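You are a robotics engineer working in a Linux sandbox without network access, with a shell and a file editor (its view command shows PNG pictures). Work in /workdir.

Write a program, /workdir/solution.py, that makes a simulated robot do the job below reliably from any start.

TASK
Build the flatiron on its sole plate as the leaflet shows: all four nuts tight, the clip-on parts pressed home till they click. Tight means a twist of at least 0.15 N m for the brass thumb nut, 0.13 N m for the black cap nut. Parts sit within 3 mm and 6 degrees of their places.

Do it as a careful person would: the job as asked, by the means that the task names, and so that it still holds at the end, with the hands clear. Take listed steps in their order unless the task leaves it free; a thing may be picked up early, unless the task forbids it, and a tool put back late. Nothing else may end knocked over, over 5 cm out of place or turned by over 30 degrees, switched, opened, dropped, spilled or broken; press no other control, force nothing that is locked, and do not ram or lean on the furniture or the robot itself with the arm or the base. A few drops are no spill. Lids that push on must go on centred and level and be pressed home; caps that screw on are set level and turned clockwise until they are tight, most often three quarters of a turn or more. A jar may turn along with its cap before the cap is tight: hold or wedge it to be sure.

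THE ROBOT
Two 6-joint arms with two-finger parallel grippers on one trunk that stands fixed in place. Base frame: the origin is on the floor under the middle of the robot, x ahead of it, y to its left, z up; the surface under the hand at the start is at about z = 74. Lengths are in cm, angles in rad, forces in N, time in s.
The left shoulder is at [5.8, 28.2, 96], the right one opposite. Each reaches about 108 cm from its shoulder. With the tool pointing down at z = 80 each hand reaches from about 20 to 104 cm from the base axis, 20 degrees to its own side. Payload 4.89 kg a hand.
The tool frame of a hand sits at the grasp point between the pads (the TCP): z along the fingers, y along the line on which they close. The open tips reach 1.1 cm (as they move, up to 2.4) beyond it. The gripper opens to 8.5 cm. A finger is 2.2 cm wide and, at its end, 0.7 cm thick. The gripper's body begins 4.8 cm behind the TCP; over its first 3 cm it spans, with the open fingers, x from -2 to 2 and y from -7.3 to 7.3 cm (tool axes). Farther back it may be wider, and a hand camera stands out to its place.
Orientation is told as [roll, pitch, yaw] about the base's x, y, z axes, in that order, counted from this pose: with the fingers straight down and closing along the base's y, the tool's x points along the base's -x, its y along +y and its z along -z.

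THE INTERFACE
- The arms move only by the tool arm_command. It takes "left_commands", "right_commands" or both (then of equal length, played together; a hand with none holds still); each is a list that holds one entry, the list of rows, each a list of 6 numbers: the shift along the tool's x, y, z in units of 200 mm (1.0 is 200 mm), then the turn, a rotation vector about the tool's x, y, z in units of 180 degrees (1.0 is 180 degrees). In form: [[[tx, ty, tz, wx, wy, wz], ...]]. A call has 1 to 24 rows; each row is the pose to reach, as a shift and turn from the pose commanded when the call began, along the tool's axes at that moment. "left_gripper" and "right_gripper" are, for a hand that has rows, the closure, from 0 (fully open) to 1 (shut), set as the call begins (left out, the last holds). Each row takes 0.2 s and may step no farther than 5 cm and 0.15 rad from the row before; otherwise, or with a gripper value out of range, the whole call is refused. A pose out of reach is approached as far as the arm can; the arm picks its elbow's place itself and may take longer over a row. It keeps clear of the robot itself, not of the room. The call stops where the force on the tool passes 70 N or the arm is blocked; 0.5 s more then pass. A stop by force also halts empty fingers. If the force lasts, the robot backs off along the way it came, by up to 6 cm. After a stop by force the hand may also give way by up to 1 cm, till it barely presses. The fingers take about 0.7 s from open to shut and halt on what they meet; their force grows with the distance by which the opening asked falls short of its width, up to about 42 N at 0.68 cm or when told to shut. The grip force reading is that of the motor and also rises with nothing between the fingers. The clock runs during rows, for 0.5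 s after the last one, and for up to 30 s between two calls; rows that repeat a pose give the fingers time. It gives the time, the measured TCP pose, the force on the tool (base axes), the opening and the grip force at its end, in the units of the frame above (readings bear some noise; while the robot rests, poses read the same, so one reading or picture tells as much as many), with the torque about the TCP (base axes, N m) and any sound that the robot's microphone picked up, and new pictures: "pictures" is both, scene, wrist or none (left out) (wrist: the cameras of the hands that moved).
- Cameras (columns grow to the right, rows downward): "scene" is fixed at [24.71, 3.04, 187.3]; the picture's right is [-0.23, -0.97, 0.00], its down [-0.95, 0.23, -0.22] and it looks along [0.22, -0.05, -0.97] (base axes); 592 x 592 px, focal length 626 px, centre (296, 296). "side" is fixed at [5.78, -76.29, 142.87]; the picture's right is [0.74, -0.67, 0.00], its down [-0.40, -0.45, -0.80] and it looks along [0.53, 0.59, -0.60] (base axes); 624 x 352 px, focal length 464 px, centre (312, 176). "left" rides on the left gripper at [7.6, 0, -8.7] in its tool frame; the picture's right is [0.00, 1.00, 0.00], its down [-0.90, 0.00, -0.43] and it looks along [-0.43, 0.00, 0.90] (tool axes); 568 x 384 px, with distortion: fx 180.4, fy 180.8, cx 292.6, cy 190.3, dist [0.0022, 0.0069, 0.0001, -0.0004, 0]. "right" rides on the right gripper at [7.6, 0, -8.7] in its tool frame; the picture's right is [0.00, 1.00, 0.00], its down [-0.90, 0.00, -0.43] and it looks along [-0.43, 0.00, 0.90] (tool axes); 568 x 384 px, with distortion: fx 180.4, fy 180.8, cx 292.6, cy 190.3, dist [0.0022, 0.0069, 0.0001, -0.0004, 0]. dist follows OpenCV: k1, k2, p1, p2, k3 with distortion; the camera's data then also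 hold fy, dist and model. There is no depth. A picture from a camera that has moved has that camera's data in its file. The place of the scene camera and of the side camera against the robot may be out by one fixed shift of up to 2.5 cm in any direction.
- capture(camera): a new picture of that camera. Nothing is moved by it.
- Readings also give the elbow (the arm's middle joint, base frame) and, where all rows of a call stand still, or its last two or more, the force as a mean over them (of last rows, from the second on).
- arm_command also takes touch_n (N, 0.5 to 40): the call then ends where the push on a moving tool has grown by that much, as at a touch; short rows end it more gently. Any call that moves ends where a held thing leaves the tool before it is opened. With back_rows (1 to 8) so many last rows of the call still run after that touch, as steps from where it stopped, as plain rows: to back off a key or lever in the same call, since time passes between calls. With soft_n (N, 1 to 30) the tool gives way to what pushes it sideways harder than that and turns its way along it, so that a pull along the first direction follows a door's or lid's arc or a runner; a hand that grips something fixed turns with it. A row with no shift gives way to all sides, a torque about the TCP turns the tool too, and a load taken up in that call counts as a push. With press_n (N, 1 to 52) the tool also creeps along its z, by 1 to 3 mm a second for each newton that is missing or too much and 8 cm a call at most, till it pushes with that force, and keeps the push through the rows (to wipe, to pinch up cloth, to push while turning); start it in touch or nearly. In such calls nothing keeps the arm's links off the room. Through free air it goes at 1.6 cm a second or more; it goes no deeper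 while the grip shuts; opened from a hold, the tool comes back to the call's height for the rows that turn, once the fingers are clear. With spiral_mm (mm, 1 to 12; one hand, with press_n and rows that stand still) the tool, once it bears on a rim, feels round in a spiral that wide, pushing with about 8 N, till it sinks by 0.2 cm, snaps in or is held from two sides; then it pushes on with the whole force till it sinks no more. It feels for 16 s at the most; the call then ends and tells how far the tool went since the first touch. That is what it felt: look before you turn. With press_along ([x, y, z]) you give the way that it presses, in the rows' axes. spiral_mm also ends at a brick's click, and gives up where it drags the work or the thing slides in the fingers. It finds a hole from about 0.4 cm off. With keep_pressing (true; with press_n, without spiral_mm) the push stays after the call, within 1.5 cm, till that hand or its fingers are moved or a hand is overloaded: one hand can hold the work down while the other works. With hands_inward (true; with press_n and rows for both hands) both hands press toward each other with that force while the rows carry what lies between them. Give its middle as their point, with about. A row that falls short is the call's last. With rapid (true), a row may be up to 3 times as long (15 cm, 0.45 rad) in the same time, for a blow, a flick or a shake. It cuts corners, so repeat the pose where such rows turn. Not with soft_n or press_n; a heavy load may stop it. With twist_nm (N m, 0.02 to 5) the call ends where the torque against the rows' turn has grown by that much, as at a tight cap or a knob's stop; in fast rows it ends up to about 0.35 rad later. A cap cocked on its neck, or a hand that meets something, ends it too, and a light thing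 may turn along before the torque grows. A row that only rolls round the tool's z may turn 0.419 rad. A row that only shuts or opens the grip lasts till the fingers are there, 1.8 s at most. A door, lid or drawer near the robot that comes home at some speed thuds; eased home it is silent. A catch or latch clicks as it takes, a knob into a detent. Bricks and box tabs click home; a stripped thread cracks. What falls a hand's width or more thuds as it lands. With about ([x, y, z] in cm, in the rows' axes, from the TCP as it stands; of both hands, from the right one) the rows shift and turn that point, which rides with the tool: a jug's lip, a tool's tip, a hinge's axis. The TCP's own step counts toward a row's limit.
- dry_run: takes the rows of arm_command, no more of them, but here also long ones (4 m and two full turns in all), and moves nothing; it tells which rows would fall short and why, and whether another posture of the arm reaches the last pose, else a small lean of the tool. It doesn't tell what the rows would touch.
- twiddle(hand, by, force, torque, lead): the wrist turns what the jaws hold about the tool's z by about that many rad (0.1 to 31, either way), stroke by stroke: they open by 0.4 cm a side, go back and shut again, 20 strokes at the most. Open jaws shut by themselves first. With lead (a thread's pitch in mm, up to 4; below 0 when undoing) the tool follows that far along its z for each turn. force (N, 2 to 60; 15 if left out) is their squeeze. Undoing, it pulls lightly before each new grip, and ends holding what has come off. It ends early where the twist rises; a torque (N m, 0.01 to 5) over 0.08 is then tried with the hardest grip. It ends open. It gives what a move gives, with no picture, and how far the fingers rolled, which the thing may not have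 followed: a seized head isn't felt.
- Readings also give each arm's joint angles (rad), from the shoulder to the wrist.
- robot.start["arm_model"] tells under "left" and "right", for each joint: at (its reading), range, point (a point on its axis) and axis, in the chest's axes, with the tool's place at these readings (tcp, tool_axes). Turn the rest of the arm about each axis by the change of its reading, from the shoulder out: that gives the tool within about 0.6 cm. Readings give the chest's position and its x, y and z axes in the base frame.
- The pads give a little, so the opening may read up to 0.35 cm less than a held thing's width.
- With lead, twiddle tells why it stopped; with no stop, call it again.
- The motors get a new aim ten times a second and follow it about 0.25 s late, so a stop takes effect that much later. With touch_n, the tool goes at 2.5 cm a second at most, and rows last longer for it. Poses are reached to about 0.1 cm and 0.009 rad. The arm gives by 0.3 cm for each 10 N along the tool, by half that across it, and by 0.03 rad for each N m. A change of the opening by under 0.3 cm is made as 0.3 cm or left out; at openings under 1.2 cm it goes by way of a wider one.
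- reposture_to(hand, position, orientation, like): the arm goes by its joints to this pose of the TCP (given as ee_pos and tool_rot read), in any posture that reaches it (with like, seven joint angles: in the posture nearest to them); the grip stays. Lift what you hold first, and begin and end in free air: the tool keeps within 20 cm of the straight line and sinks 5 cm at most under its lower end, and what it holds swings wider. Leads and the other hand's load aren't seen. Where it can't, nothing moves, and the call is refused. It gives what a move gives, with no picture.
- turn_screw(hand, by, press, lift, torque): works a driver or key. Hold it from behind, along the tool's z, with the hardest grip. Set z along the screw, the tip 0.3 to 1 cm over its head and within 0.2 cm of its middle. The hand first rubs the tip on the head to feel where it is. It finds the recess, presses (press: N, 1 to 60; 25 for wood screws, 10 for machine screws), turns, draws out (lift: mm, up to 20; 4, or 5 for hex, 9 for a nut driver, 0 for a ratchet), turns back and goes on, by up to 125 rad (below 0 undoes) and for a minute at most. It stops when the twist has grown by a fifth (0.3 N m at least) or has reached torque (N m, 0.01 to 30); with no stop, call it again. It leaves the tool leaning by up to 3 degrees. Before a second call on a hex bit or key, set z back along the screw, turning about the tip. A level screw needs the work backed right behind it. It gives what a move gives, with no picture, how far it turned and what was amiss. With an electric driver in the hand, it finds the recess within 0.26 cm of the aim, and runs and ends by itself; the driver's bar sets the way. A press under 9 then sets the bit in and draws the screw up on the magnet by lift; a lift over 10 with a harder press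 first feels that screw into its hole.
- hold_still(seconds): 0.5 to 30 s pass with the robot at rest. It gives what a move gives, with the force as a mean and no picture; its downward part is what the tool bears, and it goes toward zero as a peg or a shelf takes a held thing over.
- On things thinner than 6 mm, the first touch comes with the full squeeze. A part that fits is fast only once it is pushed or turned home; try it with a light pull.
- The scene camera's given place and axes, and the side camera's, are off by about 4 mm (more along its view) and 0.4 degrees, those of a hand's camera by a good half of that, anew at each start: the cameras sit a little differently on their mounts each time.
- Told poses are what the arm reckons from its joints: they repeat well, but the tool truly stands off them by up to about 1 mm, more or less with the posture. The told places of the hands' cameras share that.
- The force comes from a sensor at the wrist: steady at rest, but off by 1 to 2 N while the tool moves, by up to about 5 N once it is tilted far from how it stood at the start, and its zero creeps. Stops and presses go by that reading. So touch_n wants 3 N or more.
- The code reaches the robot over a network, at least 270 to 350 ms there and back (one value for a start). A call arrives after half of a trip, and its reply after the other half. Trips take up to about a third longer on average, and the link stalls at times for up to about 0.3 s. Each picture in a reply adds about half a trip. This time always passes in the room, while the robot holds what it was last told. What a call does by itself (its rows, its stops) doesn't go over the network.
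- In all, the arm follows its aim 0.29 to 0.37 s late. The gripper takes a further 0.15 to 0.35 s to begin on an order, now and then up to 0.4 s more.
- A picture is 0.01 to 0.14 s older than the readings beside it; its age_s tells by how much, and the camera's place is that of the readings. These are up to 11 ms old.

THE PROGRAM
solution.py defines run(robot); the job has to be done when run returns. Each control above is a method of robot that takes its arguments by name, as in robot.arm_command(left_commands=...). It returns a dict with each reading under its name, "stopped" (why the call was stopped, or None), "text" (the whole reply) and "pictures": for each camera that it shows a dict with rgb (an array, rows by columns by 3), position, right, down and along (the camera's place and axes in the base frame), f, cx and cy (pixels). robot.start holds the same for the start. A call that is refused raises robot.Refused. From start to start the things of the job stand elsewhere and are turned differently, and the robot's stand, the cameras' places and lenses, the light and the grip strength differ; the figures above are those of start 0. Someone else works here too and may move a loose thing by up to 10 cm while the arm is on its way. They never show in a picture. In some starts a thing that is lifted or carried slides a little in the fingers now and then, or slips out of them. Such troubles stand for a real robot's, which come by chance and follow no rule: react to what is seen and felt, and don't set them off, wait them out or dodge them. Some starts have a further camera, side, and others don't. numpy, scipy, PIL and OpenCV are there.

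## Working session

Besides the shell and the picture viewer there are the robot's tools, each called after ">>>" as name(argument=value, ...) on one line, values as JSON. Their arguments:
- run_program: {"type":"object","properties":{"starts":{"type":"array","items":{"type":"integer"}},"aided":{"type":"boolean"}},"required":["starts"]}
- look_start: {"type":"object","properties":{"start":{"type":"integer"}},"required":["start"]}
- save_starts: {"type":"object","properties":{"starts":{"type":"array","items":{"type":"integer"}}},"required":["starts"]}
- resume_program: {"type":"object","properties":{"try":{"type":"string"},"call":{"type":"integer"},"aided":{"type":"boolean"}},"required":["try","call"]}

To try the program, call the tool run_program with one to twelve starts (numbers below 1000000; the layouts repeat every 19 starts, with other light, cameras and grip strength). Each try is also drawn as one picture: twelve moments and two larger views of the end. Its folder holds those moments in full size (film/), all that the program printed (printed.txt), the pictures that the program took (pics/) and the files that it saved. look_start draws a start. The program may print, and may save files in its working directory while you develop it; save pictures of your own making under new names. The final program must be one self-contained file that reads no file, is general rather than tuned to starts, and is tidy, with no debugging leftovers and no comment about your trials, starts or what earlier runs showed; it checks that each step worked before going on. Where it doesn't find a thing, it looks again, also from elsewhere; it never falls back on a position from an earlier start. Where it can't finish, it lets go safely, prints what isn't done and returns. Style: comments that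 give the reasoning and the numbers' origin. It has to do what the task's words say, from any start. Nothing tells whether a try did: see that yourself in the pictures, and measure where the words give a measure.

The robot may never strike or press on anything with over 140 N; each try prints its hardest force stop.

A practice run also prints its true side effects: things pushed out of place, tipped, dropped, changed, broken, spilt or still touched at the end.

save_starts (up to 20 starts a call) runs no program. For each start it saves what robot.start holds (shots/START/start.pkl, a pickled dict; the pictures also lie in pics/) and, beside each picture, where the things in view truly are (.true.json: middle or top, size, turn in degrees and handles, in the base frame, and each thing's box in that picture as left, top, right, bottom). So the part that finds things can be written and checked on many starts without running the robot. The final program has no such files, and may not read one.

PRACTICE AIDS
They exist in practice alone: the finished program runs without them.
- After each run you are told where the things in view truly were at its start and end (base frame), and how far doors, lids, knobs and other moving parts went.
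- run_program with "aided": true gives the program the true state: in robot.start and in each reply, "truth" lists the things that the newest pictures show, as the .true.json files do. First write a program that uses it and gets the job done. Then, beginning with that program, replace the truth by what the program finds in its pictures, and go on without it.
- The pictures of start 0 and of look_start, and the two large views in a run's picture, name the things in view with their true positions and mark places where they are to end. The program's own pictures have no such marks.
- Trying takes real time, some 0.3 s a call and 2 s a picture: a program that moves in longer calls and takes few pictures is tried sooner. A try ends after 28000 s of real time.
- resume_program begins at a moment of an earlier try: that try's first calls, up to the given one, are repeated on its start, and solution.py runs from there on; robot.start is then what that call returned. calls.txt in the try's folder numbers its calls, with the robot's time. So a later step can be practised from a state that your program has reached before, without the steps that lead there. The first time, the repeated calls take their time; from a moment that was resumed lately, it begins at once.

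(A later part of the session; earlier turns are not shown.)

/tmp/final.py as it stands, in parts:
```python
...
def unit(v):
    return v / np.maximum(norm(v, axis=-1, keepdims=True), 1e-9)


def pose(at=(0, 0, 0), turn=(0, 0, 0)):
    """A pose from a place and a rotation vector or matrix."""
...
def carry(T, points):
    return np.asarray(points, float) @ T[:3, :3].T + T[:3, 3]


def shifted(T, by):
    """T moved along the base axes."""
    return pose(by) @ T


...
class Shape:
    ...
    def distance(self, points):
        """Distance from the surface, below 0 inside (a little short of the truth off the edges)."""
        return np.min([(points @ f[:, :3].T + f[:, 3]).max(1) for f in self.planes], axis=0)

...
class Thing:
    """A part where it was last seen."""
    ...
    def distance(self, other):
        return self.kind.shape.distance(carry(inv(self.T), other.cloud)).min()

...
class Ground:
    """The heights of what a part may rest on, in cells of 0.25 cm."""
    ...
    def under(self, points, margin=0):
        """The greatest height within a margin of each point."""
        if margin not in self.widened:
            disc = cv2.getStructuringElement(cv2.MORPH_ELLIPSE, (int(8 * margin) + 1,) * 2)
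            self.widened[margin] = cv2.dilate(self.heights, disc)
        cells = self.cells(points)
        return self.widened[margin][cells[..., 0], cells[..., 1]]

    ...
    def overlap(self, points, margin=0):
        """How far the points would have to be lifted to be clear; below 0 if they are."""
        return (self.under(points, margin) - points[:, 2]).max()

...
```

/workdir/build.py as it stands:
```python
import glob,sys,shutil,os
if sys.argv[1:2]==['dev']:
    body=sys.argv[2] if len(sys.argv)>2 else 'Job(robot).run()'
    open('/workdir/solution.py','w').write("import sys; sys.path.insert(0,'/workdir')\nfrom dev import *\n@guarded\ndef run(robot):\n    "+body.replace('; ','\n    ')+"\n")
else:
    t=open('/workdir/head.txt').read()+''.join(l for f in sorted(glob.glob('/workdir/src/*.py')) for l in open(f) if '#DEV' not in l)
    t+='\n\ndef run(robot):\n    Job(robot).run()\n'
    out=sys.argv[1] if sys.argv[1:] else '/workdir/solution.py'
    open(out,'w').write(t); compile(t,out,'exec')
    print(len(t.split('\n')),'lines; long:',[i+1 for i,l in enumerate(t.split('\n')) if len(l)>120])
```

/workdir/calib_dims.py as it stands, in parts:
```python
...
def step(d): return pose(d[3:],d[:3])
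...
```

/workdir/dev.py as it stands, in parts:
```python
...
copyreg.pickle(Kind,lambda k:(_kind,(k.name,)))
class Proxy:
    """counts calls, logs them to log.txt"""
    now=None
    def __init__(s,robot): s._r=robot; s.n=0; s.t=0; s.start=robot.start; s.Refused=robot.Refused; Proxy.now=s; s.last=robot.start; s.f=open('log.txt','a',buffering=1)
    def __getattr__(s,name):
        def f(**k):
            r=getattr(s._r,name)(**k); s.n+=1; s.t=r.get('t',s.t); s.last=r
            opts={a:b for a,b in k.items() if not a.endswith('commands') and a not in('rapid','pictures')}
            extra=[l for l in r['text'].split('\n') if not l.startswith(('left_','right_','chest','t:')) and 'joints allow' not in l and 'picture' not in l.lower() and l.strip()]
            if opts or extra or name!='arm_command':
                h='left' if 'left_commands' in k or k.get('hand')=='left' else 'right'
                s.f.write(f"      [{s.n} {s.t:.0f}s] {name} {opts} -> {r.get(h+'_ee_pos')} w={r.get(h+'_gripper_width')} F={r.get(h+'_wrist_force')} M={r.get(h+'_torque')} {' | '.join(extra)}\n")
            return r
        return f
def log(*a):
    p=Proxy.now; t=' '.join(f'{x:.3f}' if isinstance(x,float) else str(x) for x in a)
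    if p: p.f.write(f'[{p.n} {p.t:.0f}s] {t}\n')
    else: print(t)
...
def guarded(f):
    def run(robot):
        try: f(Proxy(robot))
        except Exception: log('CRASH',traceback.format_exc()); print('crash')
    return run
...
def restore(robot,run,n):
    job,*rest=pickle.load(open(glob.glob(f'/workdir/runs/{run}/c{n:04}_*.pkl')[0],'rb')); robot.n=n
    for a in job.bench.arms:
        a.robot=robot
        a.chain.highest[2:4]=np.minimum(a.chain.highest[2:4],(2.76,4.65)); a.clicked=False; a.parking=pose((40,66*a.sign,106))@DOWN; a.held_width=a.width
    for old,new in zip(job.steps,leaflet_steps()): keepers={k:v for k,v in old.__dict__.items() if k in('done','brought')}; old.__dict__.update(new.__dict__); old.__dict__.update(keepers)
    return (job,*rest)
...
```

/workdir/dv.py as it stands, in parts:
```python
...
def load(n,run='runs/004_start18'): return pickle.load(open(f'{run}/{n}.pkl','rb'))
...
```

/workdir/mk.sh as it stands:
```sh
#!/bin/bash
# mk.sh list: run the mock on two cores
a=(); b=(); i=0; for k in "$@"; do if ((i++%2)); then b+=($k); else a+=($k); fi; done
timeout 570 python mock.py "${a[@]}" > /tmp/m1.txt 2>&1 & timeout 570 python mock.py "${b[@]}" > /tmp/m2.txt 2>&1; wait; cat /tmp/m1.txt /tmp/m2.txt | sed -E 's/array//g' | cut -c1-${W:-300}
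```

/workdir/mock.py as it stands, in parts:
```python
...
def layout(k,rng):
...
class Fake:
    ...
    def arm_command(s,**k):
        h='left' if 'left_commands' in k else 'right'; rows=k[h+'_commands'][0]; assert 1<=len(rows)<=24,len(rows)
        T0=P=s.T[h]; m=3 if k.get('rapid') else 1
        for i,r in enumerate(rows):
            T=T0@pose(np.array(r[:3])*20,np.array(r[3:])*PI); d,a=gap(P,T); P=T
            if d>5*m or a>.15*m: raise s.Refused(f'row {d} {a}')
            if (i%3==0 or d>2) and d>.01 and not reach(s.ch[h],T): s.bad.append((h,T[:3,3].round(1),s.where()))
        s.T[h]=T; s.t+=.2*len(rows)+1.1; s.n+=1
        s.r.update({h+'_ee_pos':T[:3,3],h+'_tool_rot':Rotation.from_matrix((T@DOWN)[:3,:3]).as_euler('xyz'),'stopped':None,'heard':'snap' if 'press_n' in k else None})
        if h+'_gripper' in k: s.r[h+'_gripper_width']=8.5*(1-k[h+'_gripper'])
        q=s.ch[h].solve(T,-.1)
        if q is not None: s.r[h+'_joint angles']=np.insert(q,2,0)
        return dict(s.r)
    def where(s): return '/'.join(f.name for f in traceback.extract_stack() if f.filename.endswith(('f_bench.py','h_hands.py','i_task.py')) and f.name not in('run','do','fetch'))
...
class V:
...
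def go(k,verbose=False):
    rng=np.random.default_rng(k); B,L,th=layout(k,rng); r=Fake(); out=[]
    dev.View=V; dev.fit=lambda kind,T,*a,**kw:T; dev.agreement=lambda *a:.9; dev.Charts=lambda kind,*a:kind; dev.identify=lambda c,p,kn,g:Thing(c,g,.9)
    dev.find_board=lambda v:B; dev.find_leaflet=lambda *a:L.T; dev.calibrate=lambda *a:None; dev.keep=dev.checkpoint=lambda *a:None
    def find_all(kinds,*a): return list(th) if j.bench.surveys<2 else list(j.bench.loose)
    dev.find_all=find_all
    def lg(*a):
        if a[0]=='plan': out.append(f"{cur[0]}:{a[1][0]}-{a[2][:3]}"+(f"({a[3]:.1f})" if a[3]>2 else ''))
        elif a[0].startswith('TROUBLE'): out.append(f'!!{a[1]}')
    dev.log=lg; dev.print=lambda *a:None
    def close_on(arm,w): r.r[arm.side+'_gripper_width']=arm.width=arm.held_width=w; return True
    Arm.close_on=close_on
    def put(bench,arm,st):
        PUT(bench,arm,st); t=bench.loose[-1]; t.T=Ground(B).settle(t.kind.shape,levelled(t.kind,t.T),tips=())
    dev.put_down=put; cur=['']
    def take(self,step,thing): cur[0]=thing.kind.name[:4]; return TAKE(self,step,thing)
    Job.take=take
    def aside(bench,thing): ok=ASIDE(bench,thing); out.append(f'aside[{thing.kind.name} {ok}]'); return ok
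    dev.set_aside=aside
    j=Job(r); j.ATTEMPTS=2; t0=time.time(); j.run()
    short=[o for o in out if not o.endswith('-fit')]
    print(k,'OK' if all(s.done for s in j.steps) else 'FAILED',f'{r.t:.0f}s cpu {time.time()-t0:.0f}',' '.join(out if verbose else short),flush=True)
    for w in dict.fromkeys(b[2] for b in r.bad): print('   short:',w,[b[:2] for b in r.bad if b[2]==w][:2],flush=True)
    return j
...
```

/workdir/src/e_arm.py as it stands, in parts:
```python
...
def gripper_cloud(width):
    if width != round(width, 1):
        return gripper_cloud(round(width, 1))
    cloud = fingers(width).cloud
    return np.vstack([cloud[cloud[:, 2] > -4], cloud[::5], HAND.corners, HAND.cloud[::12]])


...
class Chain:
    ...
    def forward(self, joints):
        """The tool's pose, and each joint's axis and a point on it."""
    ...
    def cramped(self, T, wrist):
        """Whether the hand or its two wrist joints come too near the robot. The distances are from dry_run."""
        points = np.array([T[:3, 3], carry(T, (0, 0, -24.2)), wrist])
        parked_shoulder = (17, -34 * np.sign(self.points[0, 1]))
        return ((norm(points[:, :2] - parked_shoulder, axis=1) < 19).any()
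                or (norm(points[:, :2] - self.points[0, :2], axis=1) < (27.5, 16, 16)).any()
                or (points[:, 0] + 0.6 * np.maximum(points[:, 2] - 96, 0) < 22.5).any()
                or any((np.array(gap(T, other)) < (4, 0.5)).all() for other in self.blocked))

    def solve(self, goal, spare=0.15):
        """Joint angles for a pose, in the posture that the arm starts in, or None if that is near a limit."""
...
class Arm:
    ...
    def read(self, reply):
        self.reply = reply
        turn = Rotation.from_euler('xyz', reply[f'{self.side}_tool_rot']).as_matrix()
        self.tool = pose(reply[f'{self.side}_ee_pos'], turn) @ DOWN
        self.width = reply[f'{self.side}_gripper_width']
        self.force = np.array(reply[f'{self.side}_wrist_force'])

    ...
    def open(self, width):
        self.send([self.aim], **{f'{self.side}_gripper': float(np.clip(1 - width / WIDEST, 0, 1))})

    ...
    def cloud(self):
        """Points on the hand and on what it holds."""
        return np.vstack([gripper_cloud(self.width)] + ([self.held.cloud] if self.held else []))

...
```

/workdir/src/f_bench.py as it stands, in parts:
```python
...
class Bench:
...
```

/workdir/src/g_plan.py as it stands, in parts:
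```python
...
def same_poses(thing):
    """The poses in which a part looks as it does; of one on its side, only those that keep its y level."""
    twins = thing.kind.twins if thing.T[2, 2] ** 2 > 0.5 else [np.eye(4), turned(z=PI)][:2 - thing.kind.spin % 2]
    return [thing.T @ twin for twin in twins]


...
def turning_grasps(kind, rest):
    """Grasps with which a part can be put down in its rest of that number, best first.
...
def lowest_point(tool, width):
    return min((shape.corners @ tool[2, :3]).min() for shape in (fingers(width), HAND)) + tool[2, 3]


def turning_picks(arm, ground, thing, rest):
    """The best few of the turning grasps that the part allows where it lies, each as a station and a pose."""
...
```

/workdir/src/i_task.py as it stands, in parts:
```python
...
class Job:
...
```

```bash
cd /workdir; python - <<'EOF'
s=open('dev.py').read()
s=s.replace("r=getattr(s._r,name)(**k); s.n+=1;","\n            ".join(["if s.t>BUDGET: raise Budget()","r=getattr(s._r,name)(**k); s.n+=1;"]))
s=s.replace("class Proxy:","BUDGET=3400\nclass Budget(BaseException): pass\nclass Proxy:")
s=s.replace("        except Exception: log('CRASH',traceback.format_exc()); print('crash')","        except Budget: log('BUDGET'); print('out of time')\n        except Exception: log('CRASH',traceback.format_exc()); print('crash')")
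s=s.replace("a.clicked=False; a.parking","a.__dict__.setdefault('clicks',0); a.chain.__dict__.setdefault('blocked',[]); job.bench.__dict__.setdefault('origin',np.eye(4)); a.parking")
open('dev.py','w').write(s)
s=open('build.py').read()
s=s.replace("else:\n","""elif sys.argv[1:2]==['full']:
    d=open('/workdir/dev.py').read(); d=d[d.index('cv2.setNumThreads'):d.index('def overlay')]+d[d.index('def guarded'):d.index('def restore')]+d[d.index('def _grip'):]
    d=d.replace(d[d.index('def kept'):d.index('def guarded')],'')
    t="import os; os.environ['OMP_NUM_THREADS']=os.environ['OPENBLAS_NUM_THREADS']='1'\\nimport pickle,sys,copyreg,traceback,types\\n__name__='dev'\\n"
    t+=''.join(open(f).read() for f in sorted(glob.glob('/workdir/src/*.py')))+d
    t+="sys.modules['dev']=types.ModuleType('dev'); sys.modules['dev'].__dict__.update(globals())\\n@guarded\\ndef run(robot):\\n    Job(robot).run()\\n"
    open('/workdir/solution.py','w').write(t); compile(t,'s','exec')
else:
""",1)
open('build.py','w').write(s)
s=open('mock.py').read()
s=s.replace("        s.T[h]=T; s.t+=","        hit='touch_n' in k and s.where().endswith('push_home')\n        if 'touch_n' in k and s.where().endswith('lower') and s.nut: T=shifted(T,(.2 if s.nut.pop() else .6)*EZ); hit=True\n        s.T[h]=T; s.t+=")
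s=s.replace("'stopped':None,'heard'","'stopped':'touch' if hit else None,'heard'")
s=s.replace("    def take(self,step,thing): cur[0]=thing.kind.name[:4]; return","    def take(self,step,thing): cur[0]=thing.kind.name[:4]; r.nut=[bool(step.kind is BRASS_NUT and k>=19 and rng.random()<.4)]*bool(step.twist); return")
s=s.replace("        elif a[0].startswith('TROUBLE')","        elif a[0].startswith(('TROUBLE','TAKEN'))")
s=s.replace("j.ATTEMPTS=2","j.ATTEMPTS=4")
open('mock.py','w').write(s)
EOF
time ./mk.sh 0 1 2 3 4 5 6 7 8 9 10 11 12 13 14 15 16 17 18
```

```text
0 OK 2019s cpu 19 term:r-rel ther:l-rel hand:r-han heel:r-rel cord:l-rel cord:r-rel
2 FAILED 2145s cpu 240 bras:r-rel bras:l-rel term:r-rel ther:r-rel hand:r-han heel:r-rel !!there is no way to take the cord guard !!there is no way to take the cord guard !!there is no way to take the cord guard !!there is no way to take the cord guard
4 OK 2016s cpu 16 term:r-rel ther:r-rel aside[handle True] hand:r-han heel:r-rel cord:l-rel
6 OK 2067s cpu 21 term:l-rel ther:r-rel cap :l-fit(3.2) dial:l-fit(3.2) hand:r-han lamp:l-rel lamp:l-rel heel:l-rel heel:r-rel cord:l-rel
8 OK 2101s cpu 30 pres:l-rel bras:l-rel term:l-rel term:l-rel ther:r-rel(3.0) ther:r-rel hand:r-han heel:r-rel cord:l-rel(3.0)
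10 OK 2003s cpu 12 term:r-rel ther:r-rel hand:r-han heel:l-rel heel:l-rel cord:l-rel(2.6)
12 OK 2033s cpu 22 term:l-rel ther:r-rel cap :l-rel hand:r-han heel:l-rel heel:l-rel cord:r-rel(3.2)
14 OK 2070s cpu 21 term:r-rel ther:r-rel hand:r-han heel:l-rel heel:r-rel cord:l-rel cord:r-rel
16 OK 2055s cpu 21 term:r-rel term:r-rel(3.3) ther:r-rel hand:r-han heel:r-rel heel:l-rel cord:l-rel
18 OK 2091s cpu 20 term:r-rel ther:r-rel(3.1) cap :r-rel cap :r-rel heel:r-rel heel:r-rel cord:r-rel cord:r-rel
1 OK 2044s cpu 23 term:l-rel term:l-rel ther:r-rel hand:r-han heel:r-rel heel:r-rel cord:r-rel
3 OK 2061s cpu 18 term:r-rel ther:l-rel dial:l-rel hand:r-han lamp:l-rel heel:l-rel cord:r-rel
5 OK 2007s cpu 12 term:r-rel term:r-rel ther:l-rel hand:r-han heel:r-rel cord:l-rel
7 OK 2061s cpu 23 term:l-rel ther:l-rel hand:r-han heel:r-rel heel:l-rel cord:r-rel cord:r-rel
9 OK 2064s cpu 15 bras:r-rel term:l-rel ther:l-rel hand:r-han heel:r-rel heel:r-rel cord:r-rel
11 OK 2097s cpu 52 bras:r-rel bras:l-rel term:r-rel(3.3) ther:r-rel cap :l-rel heel:r-rel cord:l-rel cord:l-rel
13 OK 2069s cpu 29 term:r-rel ther:r-rel ther:l-rel hand:r-han heel:l-rel cord:r-rel cord:r-rel
15 OK 2037s cpu 19 term:r-rel term:r-rel ther:r-rel(3.4) deck:r-fit(3.3) hand:r-han heel:r-rel heel:r-rel cord:r-rel
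17 OK 1969s cpu 15 term:r-rel ther:r-rel heel:l-rel heel:l-rel cord:r-rel
real	7m6.704s
user	10m32.077s
sys	0m0.469s
```

```bash
cd /workdir; cat why.py
```

```text
from mock import *
def why(arm,g,T,grasp,backs=(0,),raised=0):
    tool=T@grasp.T; P=shifted(tool,raised*EZ); w=min(grasp.width+.6,8.5); c=carry(P,gripper_cloud(w)); d=g.under(c)-c[:,2]
    c2=carry(shifted(P,.08*EZ),gripper_cloud(grasp.width)); d2=g.under(c2)-c2[:,2]
    return f"open {d.max():.2f}@{carry(inv(P),c[d.argmax()]).round(1)} shut {d2.max():.2f}@{carry(inv(P),c2[d2.argmax()]).round(1)} ik {arm.chain.solve(tool) is not None},{arm.chain.solve(shifted(P,10*EZ),.06) is not None}"
k=int(sys.argv[1]); kind=KINDS[sys.argv[2]]
class Stop(Exception): pass
C=dev.plan_next; cnt=[int(sys.argv[3]) if sys.argv[3:] else 0]
def choose(arms,g,thing,seat):
    if thing.kind is kind:
        cnt[0]-=1
        if cnt[0]<0:
            print(thing.centre,thing.T[2,:3],thing.cloud[:,2].min())
            for arm in arms:
                for gr in fitting_grasps(kind)[:4]:
                    print(arm.side,'pick',plan_pick(arm,g,thing,gr) is not None,why(arm,g,thing.T,gr),'| seat',plan_seat(arm,g,kind,seat,gr) is not None,why(arm,g,seat,gr,raised=.5))
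            raise Stop
    return C(arms,g,thing,seat)
dev.plan_next=choose
try: go(k)
except Stop: pass
```

```bash
cd /workdir; cat > t48.py <<'EOF'
from mock import *
rng=np.random.default_rng(2); B,L,th=layout(2,rng); r=Fake(); b=Bench.__new__(Bench)
dev.View=V
arms=[Arm(r,s) for s in('left','right')]
t=[x for x in th if x.kind is CORD_GUARD][0]; print(B[:3,3],t.centre,t.T[:3,2],t.cloud[:,2].min(),[(o.kind.name,round(t.distance(o),1)) for o in th if o is not t and t.distance(o)<6])
g=Ground(B,[Thing(SOLE,B@SOLE_ON_BOARD),L])
for arm in arms:
  for ri,rest in enumerate(CORD_GUARD.rests[:2]):
    n=0;why={}
    floor=g.under(t.cloud).min()
    for cost,grasp,T in turning_grasps(CORD_GUARD,ri)[::7]:
        for P in same_poses(t):
            tool=P@grasp.T
            if not(tool[2,2]<-.45 and lowest_point(tool,grasp.width)>floor+.12): k='low'
            elif g.overlap(carry(tool,gripper_cloud(min(grasp.width+.6,8.5))))>-.04: k='hit'
            elif arm.chain.solve(tool) is None:
                c=arm.chain.cramped; arm.chain.cramped=lambda *a:False; k='cramp' if arm.chain.solve(tool) is not None else 'ik'; del arm.chain.cramped
            else: k='ok'
            why[k]=why.get(k,0)+1
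    print(arm.side,ri,why)
EOF
timeout 200 python t48.py; grep -n "cord" runs/02[01]_start116/log.txt | head -3 | cut -c1-200; python - <<'EOF'
import json,glob
for f in glob.glob('/workdir/shots/2/**/*scene.true.json',recursive=True)[:1]:
    tr=json.load(open(f)); tr=tr if isinstance(tr,list) else tr['things']
    print([x for x in tr if 'cord' in x['name']])
EOF
```

```text
[ 51.   -13.45  74.89] [ 31.91  -39.877  74.725] [ 0.639 -0.759 -0.13 ] 74.0 [('handle', np.float64(3.3))]
left 0 {'hit': 116, 'low': 1543, 'cramp': 164, 'ik': 145}
left 1 {'low': 753, 'hit': 9, 'ik': 4}
right 0 {'hit': 116, 'low': 1543, 'ik': 257, 'cramp': 52}
right 1 {'low': 753, 'hit': 9, 'cramp': 3, 'ik': 1}
runs/020_start116/log.txt:6:[68 126s] survey 0.523 [ 50.899 -13.375] [('heating element', 0.84), ('insulating plate', 0.98), ('pressure plate', 0.63), ('cover', 0.66), ('deck', 1.0), ('handle', 0.66),
runs/020_start116/log.txt:69:[246 632s] survey 0.519 [ 50.927 -13.355] [('cover', 0.68), ('deck', 1.05), ('handle', 0.69), ('brass nut', 0.62), ('terminal block', 0.9), ('fuse', 0.79), ('thermostat', 
runs/020_start116/log.txt:72:[279 704s] survey 0.490 [ 50.894 -13.43 ] [('cover', 0.62), ('deck', 1.0), ('handle', 0.61), ('brass nut', 0.7), ('terminal block', 0.65), ('fuse', 0.8), ('thermostat', 0.
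[{'name': 'cord guard', 'centre': [31.9, -39.9, 74.7], 'size': [1.6, 1.6, 3.6], 'yaw': 42.0, 'tilt': 97, 'foot_top_z': [73.4, 75.9], 'box': [471, 325, 491, 347]}]
```

```bash
cd /workdir; python - <<'EOF'
import pickle
d=pickle.load(open('dryR.pkl','rb')); print(type(d),len(d)); print(str(d[0] if isinstance(d,(list,tuple)) else list(d.items())[0])[:700])
EOF
grep -l dryR *.py; sed -n 1,40p $(grep -l "dryR.pkl','wb\|dryR.pkl\",\"wb" *.py | head -1) | cut -c1-260
```

```text
<class 'list'> 1918
('ok', array([[  6.01      ,  42.        ,  95.99      ],
       [ 11.04756389,  29.15025876,  95.99      ],
       [  9.36786131,  42.55808169, 138.35486497],
       [ 29.19919256,  50.33481792, 105.45068325],
       [ 33.82750484,  38.50616096, 105.45068474],
       [ 43.14479812,  42.15860445,  95.44701529]]), array([43.14231643, 42.14758877, 81.24701978]), array([-0.37335737,  0.07838709,  2.48887226,  2.56724322,  1.57078152,
       -0.09920332]), array([-9.62668143e-01, -2.70684404e-01, -2.18782453e-05]), 0)
t40.py
t41.py
t42.py
from dev import *
import re,collections
R=[];C=collections.Counter()
for k in range(6):
    out,model,chest,oj=pickle.load(open(f'runs/022_start{k}/dry.pkl','rb'))
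    for side,path,q,text in out:
        ch=Chain(model[side],chest); sg=1 if side=='left' else -1
        rows={int(a):b for a,b in re.findall(r'row (\d+): ([^;)]*)',text)}
        C[tuple(sorted(set(rows.values())))]+=1
        if len(R)==0 and rows: print(text[:700]); print(ch.points,chest)
        if text.startswith('REF'): C['ref']+=1; continue
        first=min(rows) if rows else None
        idx=[(len(path)-1,'ok')] if not rows else [(first-1,rows[first])]+([(first-2,'ok')] if first>1 else [])
        for i,why in idx:
            j=ch.solve(path[i],-.1)
            if j is None: continue
            T,ax,P=ch.forward(j); R.append((why,P*(1,sg,1),T[:3,3]*(1,sg,1),j,T[:3,0]*(1,sg,1),k))
print(C); pickle.dump(R,open('dryR.pkl','wb'))
print([t for s,p,q,t in out if 'meet' in t][0][:900])
import matplotlib; matplotlib.use('Agg'); import matplotlib.pyplot as plt
f,ax=plt.subplots(2,2,figsize=(15,11))
for why,c in (('ok','0.7'),('other arm','r'),('body','b'),('itself','g')):
    S=[r for r in R if why in r[0]]
    if not S: continue
    for a,(n,i,j) in zip(ax.flat,((4,1,0),(4,2,0),(3,1,0),(3,2,0))):
        a.plot([r[1][n][i] for r in S],[r[1][n][j] for r in S],'.',color=c,ms=5); a.set_title(f'joint {n}: {"xyz"[j]} vs {"xyz"[i]}'); a.grid(True); a.set_ylim(-5,45)
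plt.tight_layout(); plt.savefig('v/a.png',dpi=70)
```

```bash
cd /workdir; cat > t49.py <<'EOF'
from dev import *
import collections
R=pickle.load(open('dryR.pkl','rb'))
print(collections.Counter(r[0] for r in R))
rows=[]
for why,P,tcp,j,xa,k in R:
    r=norm(tcp[:2]-P[0,:2])
    if r<31 and tcp[2]<90 and tcp[0]>24: rows.append((round(r,1),why[:28],tcp.round(0).tolist(),round(norm(P[4,:2]-P[0,:2])),round(norm(P[3,:2]-P[0,:2])),j[2:5].round(2).tolist()))
for x in sorted(rows)[:45]: print(*x)
EOF
python t49.py | sed 's/np.float64//g' | cut -c1-150; cat > t50.py <<'EOF'
from mock import *
rng=np.random.default_rng(2); B,L,th=layout(2,rng); r=Fake()
dev.View=V
arm=Arm(r,'right'); t=[x for x in th if x.kind is CORD_GUARD][0]
g=Ground(B,[Thing(SOLE,B@SOLE_ON_BOARD),L]+[o for o in th if o is not t]); arm.chain.cramped=lambda *a:False
for rest in CORD_GUARD.rests[:2]:
  for pick,T in turning_picks(arm,g,t,rest):
    for P in (pick.tool,pick.tool@pose(-3.5*EZ),shifted(pick.tool@pose(-3.5*EZ),10*EZ)):
        j=arm.chain.solve(P,.06); _,_,pts=arm.chain.forward(j); q=np.array([P[:3,3],carry(P,(0,0,-24.2)),pts[4]])
        print(P[:3,2].round(2),norm(q[:,:2]-arm.chain.points[0,:2],axis=1).round(1),(q[:,0]+.6*np.maximum(q[:,2]-96,0)).round(1),j.round(2))
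EOF
python t50.py
```

```text
Counter({'ok': 1560, 'the arm would meet the other arm': 187, 'joint 6 at its end (1 is at the shoulder': 132, "the arm would meet the robot's body": 
19.5 the arm would meet the robot [24.0, 35.0, 89.0] 14 4 [2.71, 1.77, 1.57]
19.8 ok [26.0, 45.0, 77.0] 27 24 [2.54, 2.1, 1.82]
19.9 the arm would meet the robot [26.0, 40.0, 88.0] 14 5 [2.73, 1.83, 1.57]
20.2 ok [26.0, 45.0, 82.0] 27 23 [2.51, 1.83, 1.6]
20.3 ok [26.0, 44.0, 87.0] 25 21 [2.5, 1.86, 2.0]
20.4 ok [26.0, 47.0, 82.0] 26 23 [2.52, 1.89, 1.65]
20.6 ok [26.0, 40.0, 87.0] 23 19 [2.52, 1.85, 1.84]
20.7 ok [25.0, 35.0, 79.0] 28 25 [2.52, 2.13, 2.19]
21.0 ok [27.0, 40.0, 82.0] 24 20 [2.6, 1.79, 1.39]
21.1 ok [27.0, 39.0, 83.0] 27 23 [2.51, 2.0, 2.05]
21.8 ok [28.0, 39.0, 90.0] 15 7 [2.68, 1.89, 1.57]
22.2 ok [27.0, 49.0, 89.0] 15 8 [2.67, 1.91, 1.57]
22.2 the arm would meet the robot [27.0, 35.0, 85.0] 25 21 [2.56, 1.55, 1.25]
22.2 the arm would meet the robot [28.0, 44.0, 81.0] 23 19 [2.62, 2.21, 1.81]
22.3 joint 6 at its end (1 is at  [27.0, 35.0, 89.0] 16 8 [2.68, 1.93, 1.57]
22.8 ok [29.0, 42.0, 87.0] 16 8 [2.73, 2.07, 1.57]
22.9 ok [25.0, 30.0, 82.0] 21 16 [2.65, 2.06, 1.49]
22.9 ok [28.0, 36.0, 80.0] 30 27 [2.46, 1.71, 1.3]
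22.9 ok [29.0, 42.0, 77.0] 28 25 [2.53, 1.89, 1.31]
23.1 ok [26.0, 31.0, 89.0] 16 9 [2.68, 1.99, 1.57]
23.3 ok [29.0, 39.0, 80.0] 22 17 [2.66, 1.98, 1.3]
23.4 the arm would meet the robot [26.0, 30.0, 85.0] 28 24 [2.53, 2.02, 2.48]
23.6 ok [30.0, 41.0, 83.0] 19 13 [2.71, 2.24, 1.59]
23.8 ok [30.0, 40.0, 83.0] 27 23 [2.52, 2.13, 2.14]
23.8 ok [30.0, 43.0, 83.0] 24 20 [2.57, 2.14, 1.79]
23.9 ok [30.0, 45.0, 85.0] 28 25 [2.41, 1.76, 1.6]
24.0 ok [29.0, 34.0, 87.0] 26 23 [2.5, 1.52, 1.22]
24.0 ok [30.0, 45.0, 82.0] 18 13 [2.72, 2.09, 1.38]
24.0 the arm would meet the robot [30.0, 44.0, 85.0] 19 13 [2.67, 1.85, 1.3]
24.1 ok [30.0, 39.0, 84.0] 23 19 [2.56, 1.99, 1.58]
24.4 ok [27.0, 29.0, 79.0] 29 26 [2.47, 2.15, 1.98]
24.5 ok [30.0, 40.0, 82.0] 20 14 [2.73, 2.52, 1.88]
24.9 ok [31.0, 44.0, 86.0] 28 25 [2.42, 1.87, 1.74]
25.2 ok [28.0, 29.0, 86.0] 29 25 [2.47, 1.98, 2.44]
25.2 ok [30.0, 35.0, 79.0] 34 31 [2.34, 1.92, 1.79]
25.2 ok [31.0, 36.0, 90.0] 18 11 [2.62, 2.02, 1.57]
25.3 ok [25.0, 26.0, 88.0] 18 12 [2.65, 2.09, 1.57]
25.3 ok [31.0, 42.0, 82.0] 36 34 [2.27, 1.74, 1.98]
25.3 ok [31.0, 43.0, 82.0] 30 27 [2.42, 1.9, 1.58]
25.3 ok [31.0, 44.0, 86.0] 18 11 [2.69, 2.18, 1.57]
25.5 ok [25.0, 25.0, 79.0] 37 34 [2.26, 1.82, 1.94]
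25.5 ok [31.0, 48.0, 88.0] 17 10 [2.67, 1.93, 1.35]
25.5 ok [32.0, 42.0, 86.0] 20 15 [2.61, 1.84, 1.3]
25.5 the arm would meet the robot [27.0, 28.0, 84.0] 25 21 [2.56, 1.77, 1.24]
25.7 the arm would meet the robot [30.0, 50.0, 79.0] 22 17 [2.71, 3.05, 2.61]
[-0.28  0.33 -0.9 ] [25.6 32.6 24.7] [31.4 39.9 34.8] [-0.59  0.09  2.61  2.26  1.45  0.26]
[-0.28  0.33 -0.9 ] [26.4 33.8 25.7] [32.4 42.7 37.8] [-0.6  -0.    2.55  2.11  1.45  0.24]
[-0.28  0.33 -0.9 ] [26.4 33.8 25.7] [32.4 48.7 43.8] [-0.6  -0.27  2.4   1.7   1.45  0.24]
[-0.28  0.33 -0.9 ] [25.6 32.6 24.7] [31.4 39.9 34.8] [-0.59  0.09  2.61  2.26  1.45 -2.89]
[-0.28  0.33 -0.9 ] [26.4 33.8 25.7] [32.4 42.7 37.8] [-0.6  -0.    2.55  2.11  1.45 -2.9 ]
[-0.28  0.33 -0.9 ] [26.4 33.8 25.7] [32.4 48.7 43.8] [-0.6  -0.27  2.4   1.7   1.45 -2.9 ]
[-0.28  0.33 -0.9 ] [25.9 33.  25. ] [31.8 40.2 35.2] [-0.59  0.1   2.6   2.26  1.45  0.25]
[-0.28  0.33 -0.9 ] [26.8 34.2 26.1] [32.8 43.  38.1] [-0.61  0.01  2.53  2.11  1.46  0.24]
[-0.28  0.33 -0.9 ] [26.8 34.2 26.1] [32.8 49.  44.1] [-0.61 -0.25  2.39  1.7   1.46  0.24]
[-0.28  0.33 -0.9 ] [25.9 33.  25. ] [31.8 40.2 35.2] [-0.59  0.1   2.6   2.26  1.45 -2.89]
[-0.28  0.33 -0.9 ] [26.8 34.2 26.1] [32.8 43.  38.1] [-0.61  0.01  2.53  2.11  1.46 -2.9 ]
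[-0.28  0.33 -0.9 ] [26.8 34.2 26.1] [32.8 49.  44.1] [-0.61 -0.25  2.39  1.7   1.46 -2.9 ]
[-0.46  0.55 -0.7 ] [26.2 39.1 32.6] [32.2 43.4 40.6] [-0.65  0.32  2.39  1.92  1.41  0.16]
[-0.46  0.55 -0.7 ] [27.8 41.2 34.6] [33.8 45.1 43.8] [-0.66  0.28  2.32  1.81  1.42  0.15]
[-0.46  0.55 -0.7 ] [27.8 41.2 34.6] [33.8 51.1 49.8] [-0.66  0.05  2.22  1.48  1.42  0.15]
[-0.46  0.55 -0.7 ] [26.2 39.1 32.6] [32.2 43.4 40.6] [-0.65  0.32  2.39  1.92  1.41  0.16]
[-0.46  0.55 -0.7 ] [27.8 41.2 34.6] [33.8 45.1 43.8] [-0.66  0.28  2.32  1.81  1.42  0.15]
[-0.46  0.55 -0.7 ] [27.8 41.2 34.6] [33.8 51.1 49.8] [-0.66  0.05  2.22  1.48  1.42  0.15]
[-0.5   0.59 -0.63] [26.3 40.5 34.5] [32.3 44.4 41.6] [-0.66  0.38  2.34  1.84  1.41  0.14]
[-0.5   0.59 -0.63] [28.  42.8 36.8] [34.  46.2 44.7] [-0.67  0.35  2.27  1.74  1.42  0.13]
[-0.5   0.59 -0.63] [28.  42.8 36.8] [34.  51.1 50.7] [-0.67  0.12  2.18  1.43  1.42  0.13]
[-0.5   0.59 -0.63] [26.3 40.5 34.5] [32.3 44.4 41.6] [-0.66  0.38  2.34  1.84  1.41  0.14]
[-0.5   0.59 -0.63] [28.  42.8 36.8] [34.  46.2 44.7] [-0.67  0.35  2.27  1.74  1.42  0.13]
[-0.5   0.59 -0.63] [28.  42.8 36.8] [34.  51.1 50.7] [-0.67  0.12  2.18  1.43  1.42  0.13]
```

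```bash
cd /workdir; cat > t49.py <<'EOF'
from dev import *
R=pickle.load(open('dryR.pkl','rb'))
rows=[]
for why,P,tcp,j,xa,k in R:
    r=norm(tcp[:2]-P[0,:2]); z=unit(tcp-P[5]); cam=tcp+10*xa-10*z
    if 23<r<29 and tcp[0]>24 and norm(P[4,:2]-P[0,:2])>16 and ('body' in why or why=='ok'): rows.append((round(norm(cam[:2]-P[0,:2]),1),why=='ok',round(r,1),cam.round(0).tolist()))
print([x[:3] for x in sorted(rows) if not x[1]]); print([x[0] for x in sorted(rows) if x[1]][:25],len(rows))
EOF
python t49.py | sed 's/np.float64//g'; sed -i 's/< (27.5, 16, 16))/< (24.5, 16, 16))/' src/e_arm.py; timeout 200 ./mk.sh 2 28
```

```text
[((18.6), False, (25.7)), ((19.7), False, (26.5)), ((32.9), False, (25.1)), ((34.2), False, (24.0)), ((35.3), False, (23.4)), ((35.8), False, (25.5))]
[(14.1), (14.8), (15.7), (16.4), (17.1), (17.6), (17.7), (17.7), (18.6), (18.9), (19.0), (19.9), (20.0), (20.0), (20.0), (20.2), (20.4), (20.6), (20.7), (21.0), (21.0), (21.1), (21.2), (21.5), (21.7)] 122
2 OK 2043s cpu 83 bras:r-rel bras:l-rel term:r-rel ther:r-rel hand:r-han heel:r-rel cord:r-rel(3.1)
28 OK 2209s cpu 41 !!brass nut bras:l-rel bras:l-rel term:l-rel lamp:l-rel lamp:l-rel heel:r-rel heel:r-rel cord:r-rel
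```

```bash
cd /workdir; ls runs/021_start131 | grep -v "^[kc][0-9]"; ls runs/021_start131/pics | wc -l; sed -n 598,604p runs/021_start131/calls.txt | cut -c1-400; ls runs/021_start131/pics | tail -3; cat runs/021_start131/pics/$(ls runs/021_start131/pics | grep json | tail -1) | head -c 700; df -h /workdir | tail -1
```

```text
calls.txt
film
film.png
log.txt
pics
printed.txt
solution.py
514
598 1880.8 s arm_command
599 1882.2 s arm_command
600 1889.8 s arm_command
601 1893.8 s arm_command
602 1895.2 s arm_command
603 1899.3 s arm_command
604 1900.7 s arm_command
967_right.png
969_right.json
969_right.png
{"position": [61.21, 0.22, 98.87], "right": [-0.5015, 0.8652, -0.0021], "down": [0.7849, 0.4559, 0.4193], "along": [0.3638, 0.2087, -0.9078], "f": 180.4, "cx": 292.6, "cy": 190.3, "fy": 180.8, "dist": [0.0022, 0.0069, 0.0001, -0.0004, 0], "model": "radial", "age_s": 0.05}/dev/vda        252G  5.4G   76G   7% /
```

```bash
cd /workdir; python - <<'EOF'
import calendar
s=open('dev.py').read()
t=calendar.timegm(tuple(map(int,__import__('time').strftime('%Y 12 31 17 5 0',__import__('time').gmtime()).split())))
s=s.replace("if s.t>BUDGET: raise Budget()","if BUDGET<time.time()<BUDGET+3600: raise Budget()").replace("BUDGET=3400",f"BUDGET={t}  # wall-clock end of this practice batch")
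open('dev.py','w').write(s)
s=open('build.py').read(); s=s.replace("import pickle,sys,copyreg","import pickle,sys,time,copyreg"); open('build.py','w').write(s)
EOF
python build.py full; rm -rf src_024; cp -r src src_024; mkdir -p /tmp/chk && cd /tmp/chk && python - <<'EOF'
import importlib.util,pickle,time
ns={'__name__':'solution'}; exec(compile(open('/workdir/solution.py').read(),'s','exec'),ns)
print((ns['BUDGET']-time.time())/3600); print(len(pickle.dumps((ns['Thing'](ns['DIAL'],ns['EZ']),ns['fitting_grasps'](ns['DIAL'])))))
S=pickle.load(open('/workdir/shots/0/start.pkl','rb'))
class R:
    start=S
    class Refused(Exception): pass
    def arm_command(s,**k): return dict(S,stopped=None,text='')
ns['run'](R()); print(open('log.txt').read()[-300:])
EOF
```

```text
2.5849916797214085
2576
the left arm fell short; starting over with the heating element
the left arm fell short; starting over with the heating element
the left arm fell short; starting over with the heating element
the left arm fell short; starting over with the heating element
the left arm fell short; starting over with the heating element
the left arm fell short; starting over with the heating element
not fitted: heating element, insulating plate, pressure plate, brass nut, brass nut, terminal block, fuse, thermostat, cover, deck, cap nut, cap nut, dial, handle, lamp, heel rest, cord guard
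.0] M=[0.0, 0.0, 0.0] 
[42 0s] TROUBLE the left arm fell short
      [44 0s] arm_command {'left_gripper': 0.0} -> [52.5, 27.84, 105.43] w=8.53 F=[0.0, 0.0, 0.0] M=[0.0, 0.0, 0.0] 
      [47 0s] arm_command {'right_gripper': 0.0} -> [68.43, -26.43, 101.56] w=8.53 F=[0.0, 0.0, 0.0] M=[0.0, 0.0, 0.0] 
```

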